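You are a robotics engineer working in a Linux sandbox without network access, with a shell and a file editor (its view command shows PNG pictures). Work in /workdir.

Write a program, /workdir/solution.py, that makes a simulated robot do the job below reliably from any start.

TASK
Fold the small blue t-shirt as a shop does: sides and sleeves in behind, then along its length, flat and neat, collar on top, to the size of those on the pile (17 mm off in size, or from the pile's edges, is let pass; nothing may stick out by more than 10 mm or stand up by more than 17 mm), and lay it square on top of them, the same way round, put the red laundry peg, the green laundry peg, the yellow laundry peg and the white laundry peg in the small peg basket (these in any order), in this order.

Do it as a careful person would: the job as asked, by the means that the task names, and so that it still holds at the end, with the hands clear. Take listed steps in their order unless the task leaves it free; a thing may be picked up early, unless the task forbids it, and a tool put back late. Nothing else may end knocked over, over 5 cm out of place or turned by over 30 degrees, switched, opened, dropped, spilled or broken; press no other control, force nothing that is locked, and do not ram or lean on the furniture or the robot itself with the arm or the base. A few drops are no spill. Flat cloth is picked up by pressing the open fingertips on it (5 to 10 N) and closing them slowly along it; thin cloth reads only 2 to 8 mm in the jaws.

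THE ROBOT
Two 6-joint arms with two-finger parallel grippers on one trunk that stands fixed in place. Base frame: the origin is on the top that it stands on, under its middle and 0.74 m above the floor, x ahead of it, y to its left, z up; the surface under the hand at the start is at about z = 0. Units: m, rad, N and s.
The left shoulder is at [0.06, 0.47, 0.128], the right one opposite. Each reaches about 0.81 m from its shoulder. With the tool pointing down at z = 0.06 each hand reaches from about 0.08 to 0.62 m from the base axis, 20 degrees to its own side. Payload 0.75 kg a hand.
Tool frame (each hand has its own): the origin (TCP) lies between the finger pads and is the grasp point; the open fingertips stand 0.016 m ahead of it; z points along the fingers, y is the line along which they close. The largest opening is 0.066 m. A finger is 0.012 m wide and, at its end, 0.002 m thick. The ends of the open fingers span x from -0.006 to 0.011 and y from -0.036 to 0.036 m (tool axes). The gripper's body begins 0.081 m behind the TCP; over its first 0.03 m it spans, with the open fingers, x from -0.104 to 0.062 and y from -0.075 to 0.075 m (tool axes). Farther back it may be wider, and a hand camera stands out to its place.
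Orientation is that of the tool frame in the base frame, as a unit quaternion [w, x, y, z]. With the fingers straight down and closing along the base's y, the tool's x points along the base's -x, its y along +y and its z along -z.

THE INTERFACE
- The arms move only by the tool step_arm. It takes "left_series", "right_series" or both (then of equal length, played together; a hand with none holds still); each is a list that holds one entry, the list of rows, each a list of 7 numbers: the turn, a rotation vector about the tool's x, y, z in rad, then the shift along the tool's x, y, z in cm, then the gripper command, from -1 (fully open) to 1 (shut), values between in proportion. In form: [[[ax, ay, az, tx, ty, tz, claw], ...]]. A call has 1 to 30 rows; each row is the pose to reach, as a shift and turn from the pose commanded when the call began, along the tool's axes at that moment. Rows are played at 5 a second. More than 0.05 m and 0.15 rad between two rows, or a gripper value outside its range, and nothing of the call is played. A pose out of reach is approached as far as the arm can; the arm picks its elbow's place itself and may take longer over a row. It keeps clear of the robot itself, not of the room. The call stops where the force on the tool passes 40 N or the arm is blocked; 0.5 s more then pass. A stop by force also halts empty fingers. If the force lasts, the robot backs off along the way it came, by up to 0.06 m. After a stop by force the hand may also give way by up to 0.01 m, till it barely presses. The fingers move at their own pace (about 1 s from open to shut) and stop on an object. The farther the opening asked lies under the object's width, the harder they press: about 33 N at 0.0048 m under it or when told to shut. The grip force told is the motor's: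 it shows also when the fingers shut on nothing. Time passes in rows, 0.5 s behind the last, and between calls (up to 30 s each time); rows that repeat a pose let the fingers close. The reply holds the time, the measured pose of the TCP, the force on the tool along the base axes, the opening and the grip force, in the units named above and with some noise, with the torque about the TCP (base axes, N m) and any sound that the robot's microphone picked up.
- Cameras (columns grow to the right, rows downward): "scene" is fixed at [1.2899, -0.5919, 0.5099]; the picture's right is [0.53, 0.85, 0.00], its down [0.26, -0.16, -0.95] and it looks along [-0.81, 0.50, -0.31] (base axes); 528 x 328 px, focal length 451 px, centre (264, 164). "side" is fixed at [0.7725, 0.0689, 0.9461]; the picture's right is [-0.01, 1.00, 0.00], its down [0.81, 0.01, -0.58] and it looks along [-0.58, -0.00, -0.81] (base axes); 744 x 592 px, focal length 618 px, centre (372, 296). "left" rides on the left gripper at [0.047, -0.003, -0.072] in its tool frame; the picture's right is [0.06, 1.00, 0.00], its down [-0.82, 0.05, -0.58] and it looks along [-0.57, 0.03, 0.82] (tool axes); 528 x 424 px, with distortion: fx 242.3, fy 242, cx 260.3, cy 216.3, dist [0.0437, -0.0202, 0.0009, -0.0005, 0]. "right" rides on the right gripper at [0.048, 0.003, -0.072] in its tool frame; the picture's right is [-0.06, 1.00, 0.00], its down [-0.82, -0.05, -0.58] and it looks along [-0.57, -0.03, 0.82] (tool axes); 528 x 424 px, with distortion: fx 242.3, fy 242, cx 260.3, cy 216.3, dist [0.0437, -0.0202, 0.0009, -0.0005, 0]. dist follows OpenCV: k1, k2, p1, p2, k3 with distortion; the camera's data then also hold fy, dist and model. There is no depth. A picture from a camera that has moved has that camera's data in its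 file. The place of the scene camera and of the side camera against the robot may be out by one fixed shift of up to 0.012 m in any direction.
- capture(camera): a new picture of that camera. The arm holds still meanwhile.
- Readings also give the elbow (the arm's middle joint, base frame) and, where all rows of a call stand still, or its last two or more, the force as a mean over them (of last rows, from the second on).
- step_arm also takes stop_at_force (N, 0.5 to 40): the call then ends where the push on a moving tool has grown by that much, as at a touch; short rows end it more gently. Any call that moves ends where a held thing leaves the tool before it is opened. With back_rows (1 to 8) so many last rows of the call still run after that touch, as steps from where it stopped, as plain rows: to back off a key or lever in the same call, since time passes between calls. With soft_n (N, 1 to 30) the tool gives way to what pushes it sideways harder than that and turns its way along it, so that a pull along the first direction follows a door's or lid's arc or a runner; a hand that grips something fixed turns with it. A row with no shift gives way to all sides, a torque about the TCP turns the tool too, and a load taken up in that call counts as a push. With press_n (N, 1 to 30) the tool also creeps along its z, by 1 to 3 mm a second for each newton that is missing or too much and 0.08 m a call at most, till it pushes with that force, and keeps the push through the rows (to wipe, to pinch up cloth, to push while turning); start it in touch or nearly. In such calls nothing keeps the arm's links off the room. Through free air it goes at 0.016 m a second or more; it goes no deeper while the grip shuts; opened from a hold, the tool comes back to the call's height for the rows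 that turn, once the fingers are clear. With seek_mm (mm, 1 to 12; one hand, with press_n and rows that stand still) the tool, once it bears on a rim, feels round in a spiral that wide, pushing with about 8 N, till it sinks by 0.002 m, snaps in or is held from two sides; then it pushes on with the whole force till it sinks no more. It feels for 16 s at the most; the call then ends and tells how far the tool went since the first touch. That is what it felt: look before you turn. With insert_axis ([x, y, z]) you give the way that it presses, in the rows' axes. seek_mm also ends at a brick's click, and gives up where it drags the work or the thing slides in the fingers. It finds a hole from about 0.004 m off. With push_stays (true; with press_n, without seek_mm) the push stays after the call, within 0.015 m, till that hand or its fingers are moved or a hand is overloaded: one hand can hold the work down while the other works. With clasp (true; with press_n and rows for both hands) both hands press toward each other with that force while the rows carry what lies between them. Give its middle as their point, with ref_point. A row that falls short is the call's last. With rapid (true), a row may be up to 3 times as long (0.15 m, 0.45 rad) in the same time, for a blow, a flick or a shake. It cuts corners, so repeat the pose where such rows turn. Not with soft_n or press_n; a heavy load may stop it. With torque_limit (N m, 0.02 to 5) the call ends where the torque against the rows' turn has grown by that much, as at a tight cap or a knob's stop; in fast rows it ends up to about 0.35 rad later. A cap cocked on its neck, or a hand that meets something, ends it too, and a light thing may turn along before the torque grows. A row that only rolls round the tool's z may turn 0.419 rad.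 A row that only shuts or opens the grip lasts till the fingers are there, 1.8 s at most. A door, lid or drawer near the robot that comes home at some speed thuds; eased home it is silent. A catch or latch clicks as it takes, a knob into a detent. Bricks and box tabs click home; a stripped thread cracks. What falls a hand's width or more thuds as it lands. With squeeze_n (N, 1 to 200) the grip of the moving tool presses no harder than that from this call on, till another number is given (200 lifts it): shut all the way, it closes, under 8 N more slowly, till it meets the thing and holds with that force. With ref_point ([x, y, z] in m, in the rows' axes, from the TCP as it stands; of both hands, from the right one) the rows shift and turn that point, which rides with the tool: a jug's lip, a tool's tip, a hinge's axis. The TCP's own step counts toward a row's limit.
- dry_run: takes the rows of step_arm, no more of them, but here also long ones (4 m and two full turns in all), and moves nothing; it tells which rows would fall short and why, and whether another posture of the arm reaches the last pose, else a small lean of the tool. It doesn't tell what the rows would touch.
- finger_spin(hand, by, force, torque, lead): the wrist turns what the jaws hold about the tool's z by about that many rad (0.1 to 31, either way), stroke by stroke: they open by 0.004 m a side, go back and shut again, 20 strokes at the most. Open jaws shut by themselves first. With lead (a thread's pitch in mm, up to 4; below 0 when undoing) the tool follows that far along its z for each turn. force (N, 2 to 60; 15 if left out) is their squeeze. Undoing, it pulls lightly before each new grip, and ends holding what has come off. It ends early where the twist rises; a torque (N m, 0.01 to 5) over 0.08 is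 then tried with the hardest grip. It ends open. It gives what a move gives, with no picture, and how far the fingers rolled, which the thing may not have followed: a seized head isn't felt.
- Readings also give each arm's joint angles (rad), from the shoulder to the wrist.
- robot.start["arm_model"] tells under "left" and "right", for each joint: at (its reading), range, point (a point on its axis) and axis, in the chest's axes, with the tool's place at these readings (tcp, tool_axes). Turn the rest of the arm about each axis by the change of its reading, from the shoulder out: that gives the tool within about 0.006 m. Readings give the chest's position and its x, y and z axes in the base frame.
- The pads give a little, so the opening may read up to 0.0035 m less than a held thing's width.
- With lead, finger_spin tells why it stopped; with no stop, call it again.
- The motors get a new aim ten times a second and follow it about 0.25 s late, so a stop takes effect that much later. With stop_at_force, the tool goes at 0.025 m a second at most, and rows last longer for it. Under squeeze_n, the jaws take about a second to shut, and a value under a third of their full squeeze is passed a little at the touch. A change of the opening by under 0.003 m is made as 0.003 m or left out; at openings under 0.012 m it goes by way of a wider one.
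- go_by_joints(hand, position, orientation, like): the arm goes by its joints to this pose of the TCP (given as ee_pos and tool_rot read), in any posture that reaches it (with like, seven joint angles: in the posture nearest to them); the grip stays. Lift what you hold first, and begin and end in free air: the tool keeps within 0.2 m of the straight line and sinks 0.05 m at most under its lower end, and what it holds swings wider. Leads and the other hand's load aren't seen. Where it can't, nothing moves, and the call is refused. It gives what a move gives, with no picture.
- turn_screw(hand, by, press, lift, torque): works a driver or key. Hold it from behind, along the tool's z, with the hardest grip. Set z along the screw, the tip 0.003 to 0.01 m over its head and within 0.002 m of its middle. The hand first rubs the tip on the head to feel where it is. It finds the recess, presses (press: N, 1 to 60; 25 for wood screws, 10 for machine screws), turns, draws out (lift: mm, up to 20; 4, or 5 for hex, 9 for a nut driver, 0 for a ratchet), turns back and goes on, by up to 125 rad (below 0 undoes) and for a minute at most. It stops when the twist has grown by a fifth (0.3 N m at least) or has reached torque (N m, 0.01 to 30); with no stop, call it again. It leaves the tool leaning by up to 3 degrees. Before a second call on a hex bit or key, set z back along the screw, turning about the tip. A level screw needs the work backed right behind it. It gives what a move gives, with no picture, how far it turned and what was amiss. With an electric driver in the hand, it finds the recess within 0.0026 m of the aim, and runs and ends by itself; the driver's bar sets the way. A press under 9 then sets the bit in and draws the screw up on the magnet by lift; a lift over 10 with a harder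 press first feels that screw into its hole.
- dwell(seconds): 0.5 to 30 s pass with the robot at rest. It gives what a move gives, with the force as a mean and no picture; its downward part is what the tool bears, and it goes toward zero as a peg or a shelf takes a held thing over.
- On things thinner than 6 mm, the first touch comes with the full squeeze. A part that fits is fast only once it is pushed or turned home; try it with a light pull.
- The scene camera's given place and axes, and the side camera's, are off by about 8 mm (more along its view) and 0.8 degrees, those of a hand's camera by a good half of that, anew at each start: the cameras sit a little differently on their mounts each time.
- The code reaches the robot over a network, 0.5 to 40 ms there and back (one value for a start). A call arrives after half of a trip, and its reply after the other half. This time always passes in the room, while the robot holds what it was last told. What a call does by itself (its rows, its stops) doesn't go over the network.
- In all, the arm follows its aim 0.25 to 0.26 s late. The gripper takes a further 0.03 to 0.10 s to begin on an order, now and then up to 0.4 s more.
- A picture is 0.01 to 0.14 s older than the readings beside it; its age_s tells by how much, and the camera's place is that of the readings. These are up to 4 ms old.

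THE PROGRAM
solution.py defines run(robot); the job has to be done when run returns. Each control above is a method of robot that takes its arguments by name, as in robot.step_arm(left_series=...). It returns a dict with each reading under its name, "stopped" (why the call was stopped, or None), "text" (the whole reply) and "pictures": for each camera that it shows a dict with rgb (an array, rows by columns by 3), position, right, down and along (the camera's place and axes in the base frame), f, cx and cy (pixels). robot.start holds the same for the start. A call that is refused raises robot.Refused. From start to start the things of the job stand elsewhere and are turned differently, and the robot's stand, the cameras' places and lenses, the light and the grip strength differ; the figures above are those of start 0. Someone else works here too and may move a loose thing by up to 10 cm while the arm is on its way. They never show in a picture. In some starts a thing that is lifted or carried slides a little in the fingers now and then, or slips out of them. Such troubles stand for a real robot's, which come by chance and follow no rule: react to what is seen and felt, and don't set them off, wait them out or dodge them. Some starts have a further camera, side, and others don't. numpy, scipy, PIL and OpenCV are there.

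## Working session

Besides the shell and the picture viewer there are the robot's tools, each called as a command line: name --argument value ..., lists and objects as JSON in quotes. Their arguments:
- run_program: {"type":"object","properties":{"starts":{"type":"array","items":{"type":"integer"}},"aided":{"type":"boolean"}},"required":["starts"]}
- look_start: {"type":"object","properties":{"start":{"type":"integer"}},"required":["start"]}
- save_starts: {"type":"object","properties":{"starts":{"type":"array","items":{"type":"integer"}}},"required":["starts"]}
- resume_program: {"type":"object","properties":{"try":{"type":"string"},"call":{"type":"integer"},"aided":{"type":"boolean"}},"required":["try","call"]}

Start 0 reads:
clock: 0.0
left_ee_pos: [0.3959, 0.4693, 0.2045]
left_tool_rot: [-0.005, 0.0, 1.0, 0.001]
left_ft_force: [-0.4, 0.5, 0.0]
left_wrist_torque: [-0.03, -0.05, 0.01]
left_gripper_width: 0.0659
left_gripper_force: 0.1
left_joint angles: [0.003, -0.066, 0.0, 1.73, -0.002, 1.491, 0.002]
left_elbow: [0.0987, 0.47, 0.4311]
right_ee_pos: [0.2794, -0.3115, 0.36]
right_tool_rot: [-0.003, -0.001, 1.0, -0.002]
right_ft_force: [0.1, -0.7, 0.0]
right_wrist_torque: [-0.02, 0.02, 0.01]
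right_gripper_width: 0.0659
right_gripper_force: 0.1
right_joint angles: [0.625, -0.197, 0.0, 1.333, 0.002, 2.012, 0.621]
right_elbow: [0.0599, -0.4699, 0.434]
chest position: [-0.0001, 0.0, 0.1281]
chest axes: [[1.0, 0.0, 0.0], [0.0, 1.0, 0.0], [0.0, 0.0, 1.0]]
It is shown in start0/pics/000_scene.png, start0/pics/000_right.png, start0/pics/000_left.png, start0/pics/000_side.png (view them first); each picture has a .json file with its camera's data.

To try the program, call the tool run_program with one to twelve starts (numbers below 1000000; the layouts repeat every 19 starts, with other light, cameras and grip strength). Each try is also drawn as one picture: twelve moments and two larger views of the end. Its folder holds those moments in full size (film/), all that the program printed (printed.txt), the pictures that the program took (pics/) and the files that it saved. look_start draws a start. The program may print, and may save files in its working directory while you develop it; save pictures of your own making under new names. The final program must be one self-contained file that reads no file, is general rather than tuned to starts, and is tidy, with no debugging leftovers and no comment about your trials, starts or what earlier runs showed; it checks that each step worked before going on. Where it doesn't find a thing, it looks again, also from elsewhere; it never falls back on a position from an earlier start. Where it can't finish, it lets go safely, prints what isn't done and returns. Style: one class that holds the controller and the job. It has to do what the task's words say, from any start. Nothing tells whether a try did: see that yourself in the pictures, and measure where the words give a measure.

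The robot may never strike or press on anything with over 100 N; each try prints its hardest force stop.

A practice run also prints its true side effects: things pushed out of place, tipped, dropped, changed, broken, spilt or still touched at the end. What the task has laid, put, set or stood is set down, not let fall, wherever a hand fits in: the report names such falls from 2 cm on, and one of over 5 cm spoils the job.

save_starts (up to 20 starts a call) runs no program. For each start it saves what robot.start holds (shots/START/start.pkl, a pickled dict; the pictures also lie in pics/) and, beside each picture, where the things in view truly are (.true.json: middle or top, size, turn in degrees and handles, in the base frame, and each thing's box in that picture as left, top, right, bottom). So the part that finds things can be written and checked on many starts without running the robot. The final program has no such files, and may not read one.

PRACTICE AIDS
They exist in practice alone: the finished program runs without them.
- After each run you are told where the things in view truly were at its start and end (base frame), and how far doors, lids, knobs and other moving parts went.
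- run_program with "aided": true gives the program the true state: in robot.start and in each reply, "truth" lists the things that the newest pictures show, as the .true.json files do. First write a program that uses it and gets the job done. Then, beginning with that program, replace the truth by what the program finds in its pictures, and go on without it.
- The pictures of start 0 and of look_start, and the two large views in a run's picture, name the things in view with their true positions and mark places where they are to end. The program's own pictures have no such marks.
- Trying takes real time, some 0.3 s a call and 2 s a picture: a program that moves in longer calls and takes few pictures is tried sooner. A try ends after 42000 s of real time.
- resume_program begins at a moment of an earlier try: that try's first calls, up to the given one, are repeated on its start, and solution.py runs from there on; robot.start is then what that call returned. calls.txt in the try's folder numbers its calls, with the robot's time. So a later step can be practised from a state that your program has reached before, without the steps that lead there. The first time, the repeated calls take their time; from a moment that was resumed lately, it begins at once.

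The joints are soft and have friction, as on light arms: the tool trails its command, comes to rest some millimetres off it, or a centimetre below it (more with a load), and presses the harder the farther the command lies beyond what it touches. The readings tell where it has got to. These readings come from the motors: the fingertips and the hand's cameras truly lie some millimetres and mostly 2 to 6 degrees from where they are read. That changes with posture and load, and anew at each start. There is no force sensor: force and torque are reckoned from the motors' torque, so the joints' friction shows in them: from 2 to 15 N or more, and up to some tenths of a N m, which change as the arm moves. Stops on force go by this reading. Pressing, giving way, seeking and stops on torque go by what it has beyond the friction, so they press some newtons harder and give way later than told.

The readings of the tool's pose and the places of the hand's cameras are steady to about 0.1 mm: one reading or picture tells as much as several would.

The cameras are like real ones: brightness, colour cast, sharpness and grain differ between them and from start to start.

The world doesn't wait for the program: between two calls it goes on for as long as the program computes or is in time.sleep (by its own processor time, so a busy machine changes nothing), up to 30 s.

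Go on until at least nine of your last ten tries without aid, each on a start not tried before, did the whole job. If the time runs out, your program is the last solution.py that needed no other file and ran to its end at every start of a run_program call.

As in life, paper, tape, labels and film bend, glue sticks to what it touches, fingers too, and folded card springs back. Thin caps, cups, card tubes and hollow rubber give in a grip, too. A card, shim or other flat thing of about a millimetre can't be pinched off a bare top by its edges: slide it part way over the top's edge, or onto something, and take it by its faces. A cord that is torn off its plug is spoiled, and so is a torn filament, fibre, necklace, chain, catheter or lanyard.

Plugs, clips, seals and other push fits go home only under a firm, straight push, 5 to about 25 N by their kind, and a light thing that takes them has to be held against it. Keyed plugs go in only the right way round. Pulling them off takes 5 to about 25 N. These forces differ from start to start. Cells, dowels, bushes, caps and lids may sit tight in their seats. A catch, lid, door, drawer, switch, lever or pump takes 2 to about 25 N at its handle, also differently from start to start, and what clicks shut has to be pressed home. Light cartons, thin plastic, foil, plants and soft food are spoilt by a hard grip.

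```bash
cd /workdir; ls -laR . | head -50; cat start0/pics/*.json; nproc; python3 -V; python3 -c "import cv2, scipy, numpy; print(cv2.__version__, scipy.__version__, numpy.__version__)"
```

```text
.:
total 16
drwxr-xr-x  4 agent agent 4096 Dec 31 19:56 .
drwxr-xr-x 22 root  root  4096 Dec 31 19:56 ..
drwxr-xr-x  2 agent agent 4096 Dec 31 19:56 pics
drwxr-xr-x  3 agent agent 4096 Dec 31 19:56 start0

./pics:
total 8
drwxr-xr-x 2 agent agent 4096 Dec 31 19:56 .
drwxr-xr-x 4 agent agent 4096 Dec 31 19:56 ..

./start0:
total 12
drwxr-xr-x 3 agent agent 4096 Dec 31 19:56 .
drwxr-xr-x 4 agent agent 4096 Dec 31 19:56 ..
drwxr-xr-x 2 agent agent 4096 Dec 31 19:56 pics

./start0/pics:
total 1364
drwxr-xr-x 2 agent agent   4096 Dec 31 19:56 .
drwxr-xr-x 3 agent agent   4096 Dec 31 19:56 ..
-rw-r--r-- 1 agent agent    276 Jan  1  1970 000_left.json
-rw-r--r-- 1 agent agent 295404 Jan  1  1970 000_left.png
-rw-r--r-- 1 agent agent    279 Jan  1  1970 000_right.json
-rw-r--r-- 1 agent agent 331163 Jan  1  1970 000_right.png
-rw-r--r-- 1 agent agent    198 Jan  1  1970 000_scene.json
-rw-r--r-- 1 agent agent 237347 Jan  1  1970 000_scene.png
-rw-r--r-- 1 agent agent    195 Jan  1  1970 000_side.json
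-rw-r--r-- 1 agent agent 501141 Jan  1  1970 000_side.png
{"position": [0.3495, 0.4659, 0.2764], "right": [-0.0607, 0.9981, 0.0023], "down": [0.8223, 0.0487, 0.567], "along": [0.5658, 0.0362, -0.8237], "f": 242.3, "cx": 260.3, "cy": 216.3, "fy": 242.0, "dist": [0.0437, -0.0202, 0.0009, -0.0005, 0], "model": "radial", "age_s": 0.101}{"position": [0.2324, -0.3084, 0.432], "right": [0.0566, 0.9984, -0.0038], "down": [0.8205, -0.0443, 0.5699], "along": [0.5689, -0.0354, -0.8216], "f": 242.3, "cx": 260.3, "cy": 216.3, "fy": 242.0, "dist": [0.0437, -0.0202, 0.0009, -0.0005, 0], "model": "radial", "age_s": 0.106}{"position": [1.2899, -0.5919, 0.5099], "right": [0.5273, 0.8497, 0.0], "down": [0.2636, -0.1636, -0.9507], "along": [-0.8078, 0.5013, -0.3102], "f": 450.6, "cx": 264.0, "cy": 164.0, "age_s": 0.091}{"position": [0.7725, 0.0689, 0.9461], "right": [-0.0078, 1.0, 0.0], "down": [0.8132, 0.0064, -0.5819], "along": [-0.5819, -0.0046, -0.8132], "f": 617.9, "cx": 372.0, "cy": 296.0, "age_s": 0.097}2
Python 3.13.15
4.12.0 1.16.1 2.3.5
```

View /workdir/start0/pics/000_scene.png

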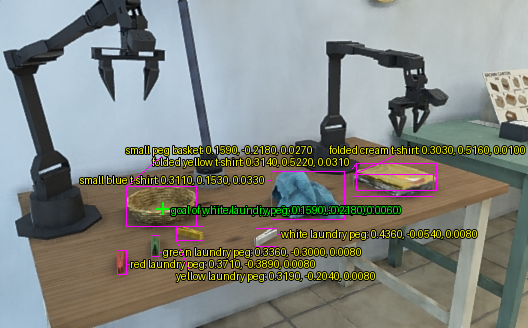

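View /workdir/start0/pics/000_side.png

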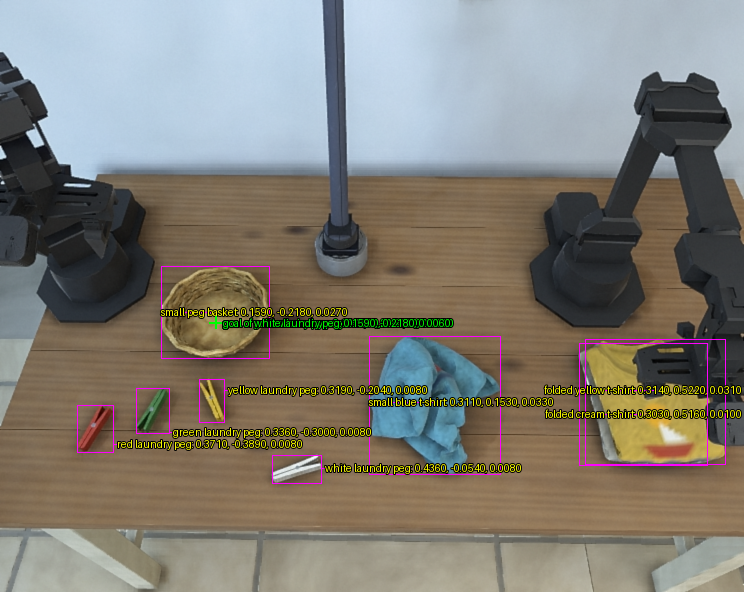

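View /workdir/start0/pics/000_left.png

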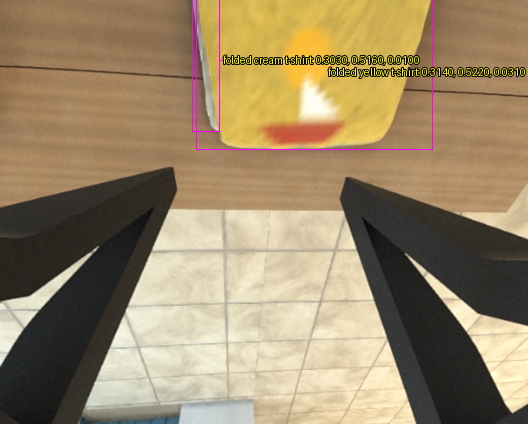

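View /workdir/start0/pics/000_right.png

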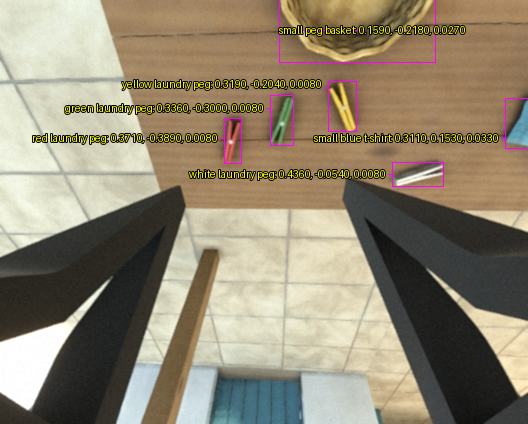

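save_starts --starts '[0,1,2,3,4,5,6,7,8,9,10,11,12,13,14,15,16,17,18,19]'

```text
shots/0: start.pkl, pics/000_scene.true.json, pics/000_right.true.json, pics/000_left.true.json, pics/000_side.true.json
shots/1: start.pkl, pics/000_scene.true.json, pics/000_right.true.json, pics/000_left.true.json, pics/000_side.true.json
shots/2: start.pkl, pics/000_scene.true.json, pics/000_right.true.json, pics/000_left.true.json, pics/000_side.true.json
shots/3: start.pkl, pics/000_scene.true.json, pics/000_right.true.json, pics/000_left.true.json, pics/000_side.true.json
shots/4: start.pkl, pics/000_scene.true.json, pics/000_right.true.json, pics/000_left.true.json, pics/000_side.true.json
shots/5: start.pkl, pics/000_scene.true.json, pics/000_right.true.json, pics/000_left.true.json, pics/000_side.true.json
shots/6: start.pkl, pics/000_scene.true.json, pics/000_right.true.json, pics/000_left.true.json, pics/000_side.true.json
shots/7: start.pkl, pics/000_scene.true.json, pics/000_right.true.json, pics/000_left.true.json, pics/000_side.true.json
shots/8: start.pkl, pics/000_scene.true.json, pics/000_right.true.json, pics/000_left.true.json, pics/000_side.true.json
shots/9: start.pkl, pics/000_scene.true.json, pics/000_right.true.json, pics/000_left.true.json, pics/000_side.true.json
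shots/10: start.pkl, pics/000_scene.true.json, pics/000_right.true.json, pics/000_left.true.json, pics/000_side.true.json
shots/11: start.pkl, pics/000_scene.true.json, pics/000_right.true.json, pics/000_left.true.json, pics/000_side.true.json
shots/12: start.pkl, pics/000_scene.true.json, pics/000_right.true.json, pics/000_left.true.json, pics/000_side.true.json
shots/13: start.pkl, pics/000_scene.true.json, pics/000_right.true.json, pics/000_left.true.json, pics/000_side.true.json
shots/14: start.pkl, pics/000_scene.true.json, pics/000_right.true.json, pics/000_left.true.json, pics/000_side.true.json
shots/15: start.pkl, pics/000_scene.true.json, pics/000_right.true.json, pics/000_left.true.json, pics/000_side.true.json
shots/16: start.pkl, pics/000_scene.true.json, pics/000_right.true.json, pics/000_left.true.json, pics/000_side.true.json
shots/17: start.pkl, pics/000_scene.true.json, pics/000_right.true.json, pics/000_left.true.json, pics/000_side.true.json
shots/18: start.pkl, pics/000_scene.true.json, pics/000_right.true.json, pics/000_left.true.json, pics/000_side.true.json
shots/19: start.pkl, pics/000_scene.true.json, pics/000_right.true.json, pics/000_left.true.json, pics/000_side.true.json
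```

```bash
cd /workdir; ls shots/0 shots/0/pics; cat shots/0/pics/000_side.true.json; echo; python3 -c "
import pickle,numpy as np
s=pickle.load(open('shots/0/start.pkl','rb'))
for k,v in s.items():
    if k=='pictures':
        for c,p in v.items(): print(c,{a:(b.shape if a=='rgb' else b) for a,b in p.items()})
    else: print(k,v)
"; free -g; pip list 2>/dev/null; which gcc g++ cc
```

```text
shots/0:
pics
start.pkl

shots/0/pics:
000_left.json
000_left.png
000_left.true.json
000_right.json
000_right.png
000_right.true.json
000_scene.json
000_scene.png
000_scene.true.json
000_side.json
000_side.png
000_side.true.json
{"time_s": 0.0, "things": [{"name": "small blue t-shirt", "centre": [0.311, 0.153, 0.033], "corners": [[0.437, 0.189, 0.002], [0.292, 0.281, 0.003], [0.219, 0.123, 0.044], [0.377, 0.065, 0.008]], "top_z": 0.107, "own_corners": [[0.331, 0.09, 0.002], [0.338, 0.123, 0.001], [0.267, 0.213, 0.001], [0.365, 0.09, 0.001]], "lies_open": 0.21, "neck": [0.294, 0.099, 0.03], "box": [369, 336, 500, 474]}, {"name": "red laundry peg", "centre": [0.371, -0.389, 0.008], "size": [0.076, 0.018, 0.016], "yaw": 164.0, "tilt": 0, "foot_top_z": [0.0, 0.016], "box": [77, 405, 113, 452]}, {"name": "small peg basket", "top": [0.159, -0.218, 0.006], "size": [0.095, 0.095], "yaw": -94.0}, {"name": "green laundry peg", "centre": [0.336, -0.3, 0.008], "size": [0.076, 0.018, 0.016], "yaw": -18.0, "tilt": 0, "foot_top_z": [0.0, 0.016], "box": [136, 388, 169, 433]}, {"name": "yellow laundry peg", "centre": [0.319, -0.204, 0.008], "size": [0.076, 0.018, 0.016], "yaw": -151.0, "tilt": 0, "foot_top_z": [0.0, 0.016], "box": [199, 379, 224, 422]}, {"name": "white laundry peg", "centre": [0.436, -0.054, 0.008], "size": [0.076, 0.018, 0.016], "yaw": 111.0, "tilt": 0, "foot_top_z": [0.0, 0.016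], "box": [272, 455, 321, 483]}, {"name": "folded yellow t-shirt", "centre": [0.314, 0.522, 0.031], "size": [0.189, 0.229, 0.021], "yaw": 93.0, "tilt": 0, "foot_top_z": [0.021, 0.042], "box": [585, 339, 725, 464]}, {"name": "folded cream t-shirt", "centre": [0.303, 0.516, 0.01], "size": [0.189, 0.229, 0.021], "yaw": 91.0, "tilt": 0, "foot_top_z": [-0.002, 0.022], "box": [579, 343, 707, 465]}, {"name": "small peg basket", "centre": [0.159, -0.218, 0.027], "size": [0.19, 0.181, 0.053], "yaw": 86.0, "tilt": 0, "foot_top_z": [0.0, 0.053], "box": [161, 266, 269, 358]}]}
stopped None
text clock: 0.0
left_ee_pos: [0.3959, 0.4693, 0.2045]
left_tool_rot: [-0.005, 0.0, 1.0, 0.001]
left_ft_force: [-0.4, 0.5, 0.0]
left_wrist_torque: [-0.03, -0.05, 0.01]
left_gripper_width: 0.0659
left_gripper_force: 0.1
left_joint angles: [0.003, -0.066, 0.0, 1.73, -0.002, 1.491, 0.002]
left_elbow: [0.0987, 0.47, 0.4311]
right_ee_pos: [0.2794, -0.3115, 0.36]
right_tool_rot: [-0.003, -0.001, 1.0, -0.002]
right_ft_force: [0.1, -0.7, 0.0]
right_wrist_torque: [-0.02, 0.02, 0.01]
right_gripper_width: 0.0659
right_gripper_force: 0.1
right_joint angles: [0.625, -0.197, 0.0, 1.333, 0.002, 2.012, 0.621]
right_elbow: [0.0599, -0.4699, 0.434]
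chest position: [-0.0001, 0.0, 0.1281]
chest axes: [[1.0, 0.0, 0.0], [0.0, 1.0, 0.0], [0.0, 0.0, 1.0]]
clock 0.0
left_ee_pos [0.3959, 0.4693, 0.2045]
left_tool_rot [-0.005, 0.0, 1.0, 0.001]
left_ft_force [-0.4, 0.5, 0.0]
left_wrist_torque [-0.03, -0.05, 0.01]
left_gripper_width 0.0659
left_gripper_force 0.1
left_joint angles [0.003, -0.066, 0.0, 1.73, -0.002, 1.491, 0.002]
left_elbow [0.0987, 0.47, 0.4311]
right_ee_pos [0.2794, -0.3115, 0.36]
right_tool_rot [-0.003, -0.001, 1.0, -0.002]
right_ft_force [0.1, -0.7, 0.0]
right_wrist_torque [-0.02, 0.02, 0.01]
right_gripper_width 0.0659
right_gripper_force 0.1
right_joint angles [0.625, -0.197, 0.0, 1.333, 0.002, 2.012, 0.621]
right_elbow [0.0599, -0.4699, 0.434]
chest position [-0.0001, 0.0, 0.1281]
chest axes [[1.0, 0.0, 0.0], [0.0, 1.0, 0.0], [0.0, 0.0, 1.0]]
scene {'position': array([ 1.2899, -0.5919,  0.5099]), 'right': array([0.5273, 0.8497, 0.    ]), 'down': array([ 0.2636, -0.1636, -0.9507]), 'along': array([-0.8078,  0.5013, -0.3102]), 'f': 450.6, 'cx': 264.0, 'cy': 164.0, 'age_s': 0.091, 'rgb': (328, 528, 3)}
right {'position': array([ 0.2324, -0.3084,  0.432 ]), 'right': array([ 0.0566,  0.9984, -0.0038]), 'down': array([ 0.8205, -0.0443,  0.5699]), 'along': array([ 0.5689, -0.0354, -0.8216]), 'f': 242.3, 'cx': 260.3, 'cy': 216.3, 'fy': 242.0, 'dist': array([ 0.0437, -0.0202,  0.0009, -0.0005,  0.    ]), 'model': 'radial', 'age_s': 0.106, 'rgb': (424, 528, 3)}
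left {'position': array([0.3495, 0.4659, 0.2764]), 'right': array([-0.0607,  0.9981,  0.0023]), 'down': array([0.8223, 0.0487, 0.567 ]), 'along': array([ 0.5658,  0.0362, -0.8237]), 'f': 242.3, 'cx': 260.3, 'cy': 216.3, 'fy': 242.0, 'dist': array([ 0.0437, -0.0202,  0.0009, -0.0005,  0.    ]), 'model': 'radial', 'age_s': 0.101, 'rgb': (424, 528, 3)}
side {'position': array([0.7725, 0.0689, 0.9461]), 'right': array([-0.0078,  1.    ,  0.    ]), 'down': array([ 0.8132,  0.0064, -0.5819]), 'along': array([-0.5819, -0.0046, -0.8132]), 'f': 617.9, 'cx': 372.0, 'cy': 296.0, 'age_s': 0.097, 'rgb': (592, 744, 3)}
arm_model {'left': {'at': [0.00297, -0.0672, 0.0, 1.72875, -0.00087, 1.49086, 0.00175], 'range': [[-3.05433, 3.05433], [-1.81514, 1.22173], [0.0, 0.0], [0.03491, 3.10669], [-3.05433, 3.05433], [-1.8326, 2.19911], [-3.05433, 3.05433]], 'point': [[0.06, 0.47, -0.048], [0.06, 0.47, 0.0], [0.06, 0.47, 0.0], [0.0993, 0.4699, 0.3034], [0.2985, 0.4693, 0.2852], [0.3981, 0.469, 0.2761], [0.3969, 0.4691, 0.1714]], 'axis': [[0.0, 0.0, -1.0], [0.0029, 1.0, 0.0], [0.0, 0.0, 0.0], [0.0029, 1.0, 0.0], [-0.9959, 0.0029, 0.0908], [0.003, 1.0, 0.0009], [0.011, -0.001, 0.9999]], 'slides': [False, False, False, False, False, False, False], 'tcp': [0.3959, 0.4692, 0.0764], 'tool_axes': [[-0.9999, 0.0004, 0.0102], [0.0004, 1.0, 0.001], [-0.0102, 0.001, -0.9999]]}, 'right': {'at': [0.62448, -0.19635, 0.0, 1.33378, 0.00122, 2.01236, 0.62204], 'range': [[-3.05433, 3.05433], [-1.81514, 1.22173], [0.0, 0.0], [0.03491, 3.10669], [-3.05433, 3.05433], [-1.8326, 2.19911], [-3.05433, 3.05433]], 'point': [[0.06, -0.47, -0.048], [0.06, -0.47, 0.0], [0.06, -0.47, 0.0], [0.0599, -0.4701, 0.3059], [0.2071, -0.3639, 0.3899], [0.2808, -0.3109, 0.4319], [0.28, -0.3113, 0.3271]], 'axis': [[0.0, 0.0, 1.0], [-0.5847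, 0.8112, 0.0], [0.0, 0.0, 0.0], [-0.5847, 0.8112, 0.0], [0.7362, 0.5307, 0.4199], [-0.5851, 0.8109, 0.0011], [-0.0073, -0.004, -1.0]], 'slides': [False, False, False, False, False, False, False], 'tcp': [0.2794, -0.3117, 0.2321], 'tool_axes': [[-1.0, -0.0022, 0.0065], [-0.0022, 1.0, -0.004], [-0.0065, -0.004, -1.0]]}}
               total        used        free      shared  buff/cache   available
Mem:               3           0           3           0           0           3
Swap:              0           0           0which: no gcc in (/usr/local/sbin:/usr/local/bin:/usr/sbin:/usr/bin:/sbin:/bin)
which: no g++ in (/usr/local/sbin:/usr/local/bin:/usr/sbin:/usr/bin:/sbin:/bin)
which: no cc in (/usr/local/sbin:/usr/local/bin:/usr/sbin:/usr/bin:/sbin:/bin)
```

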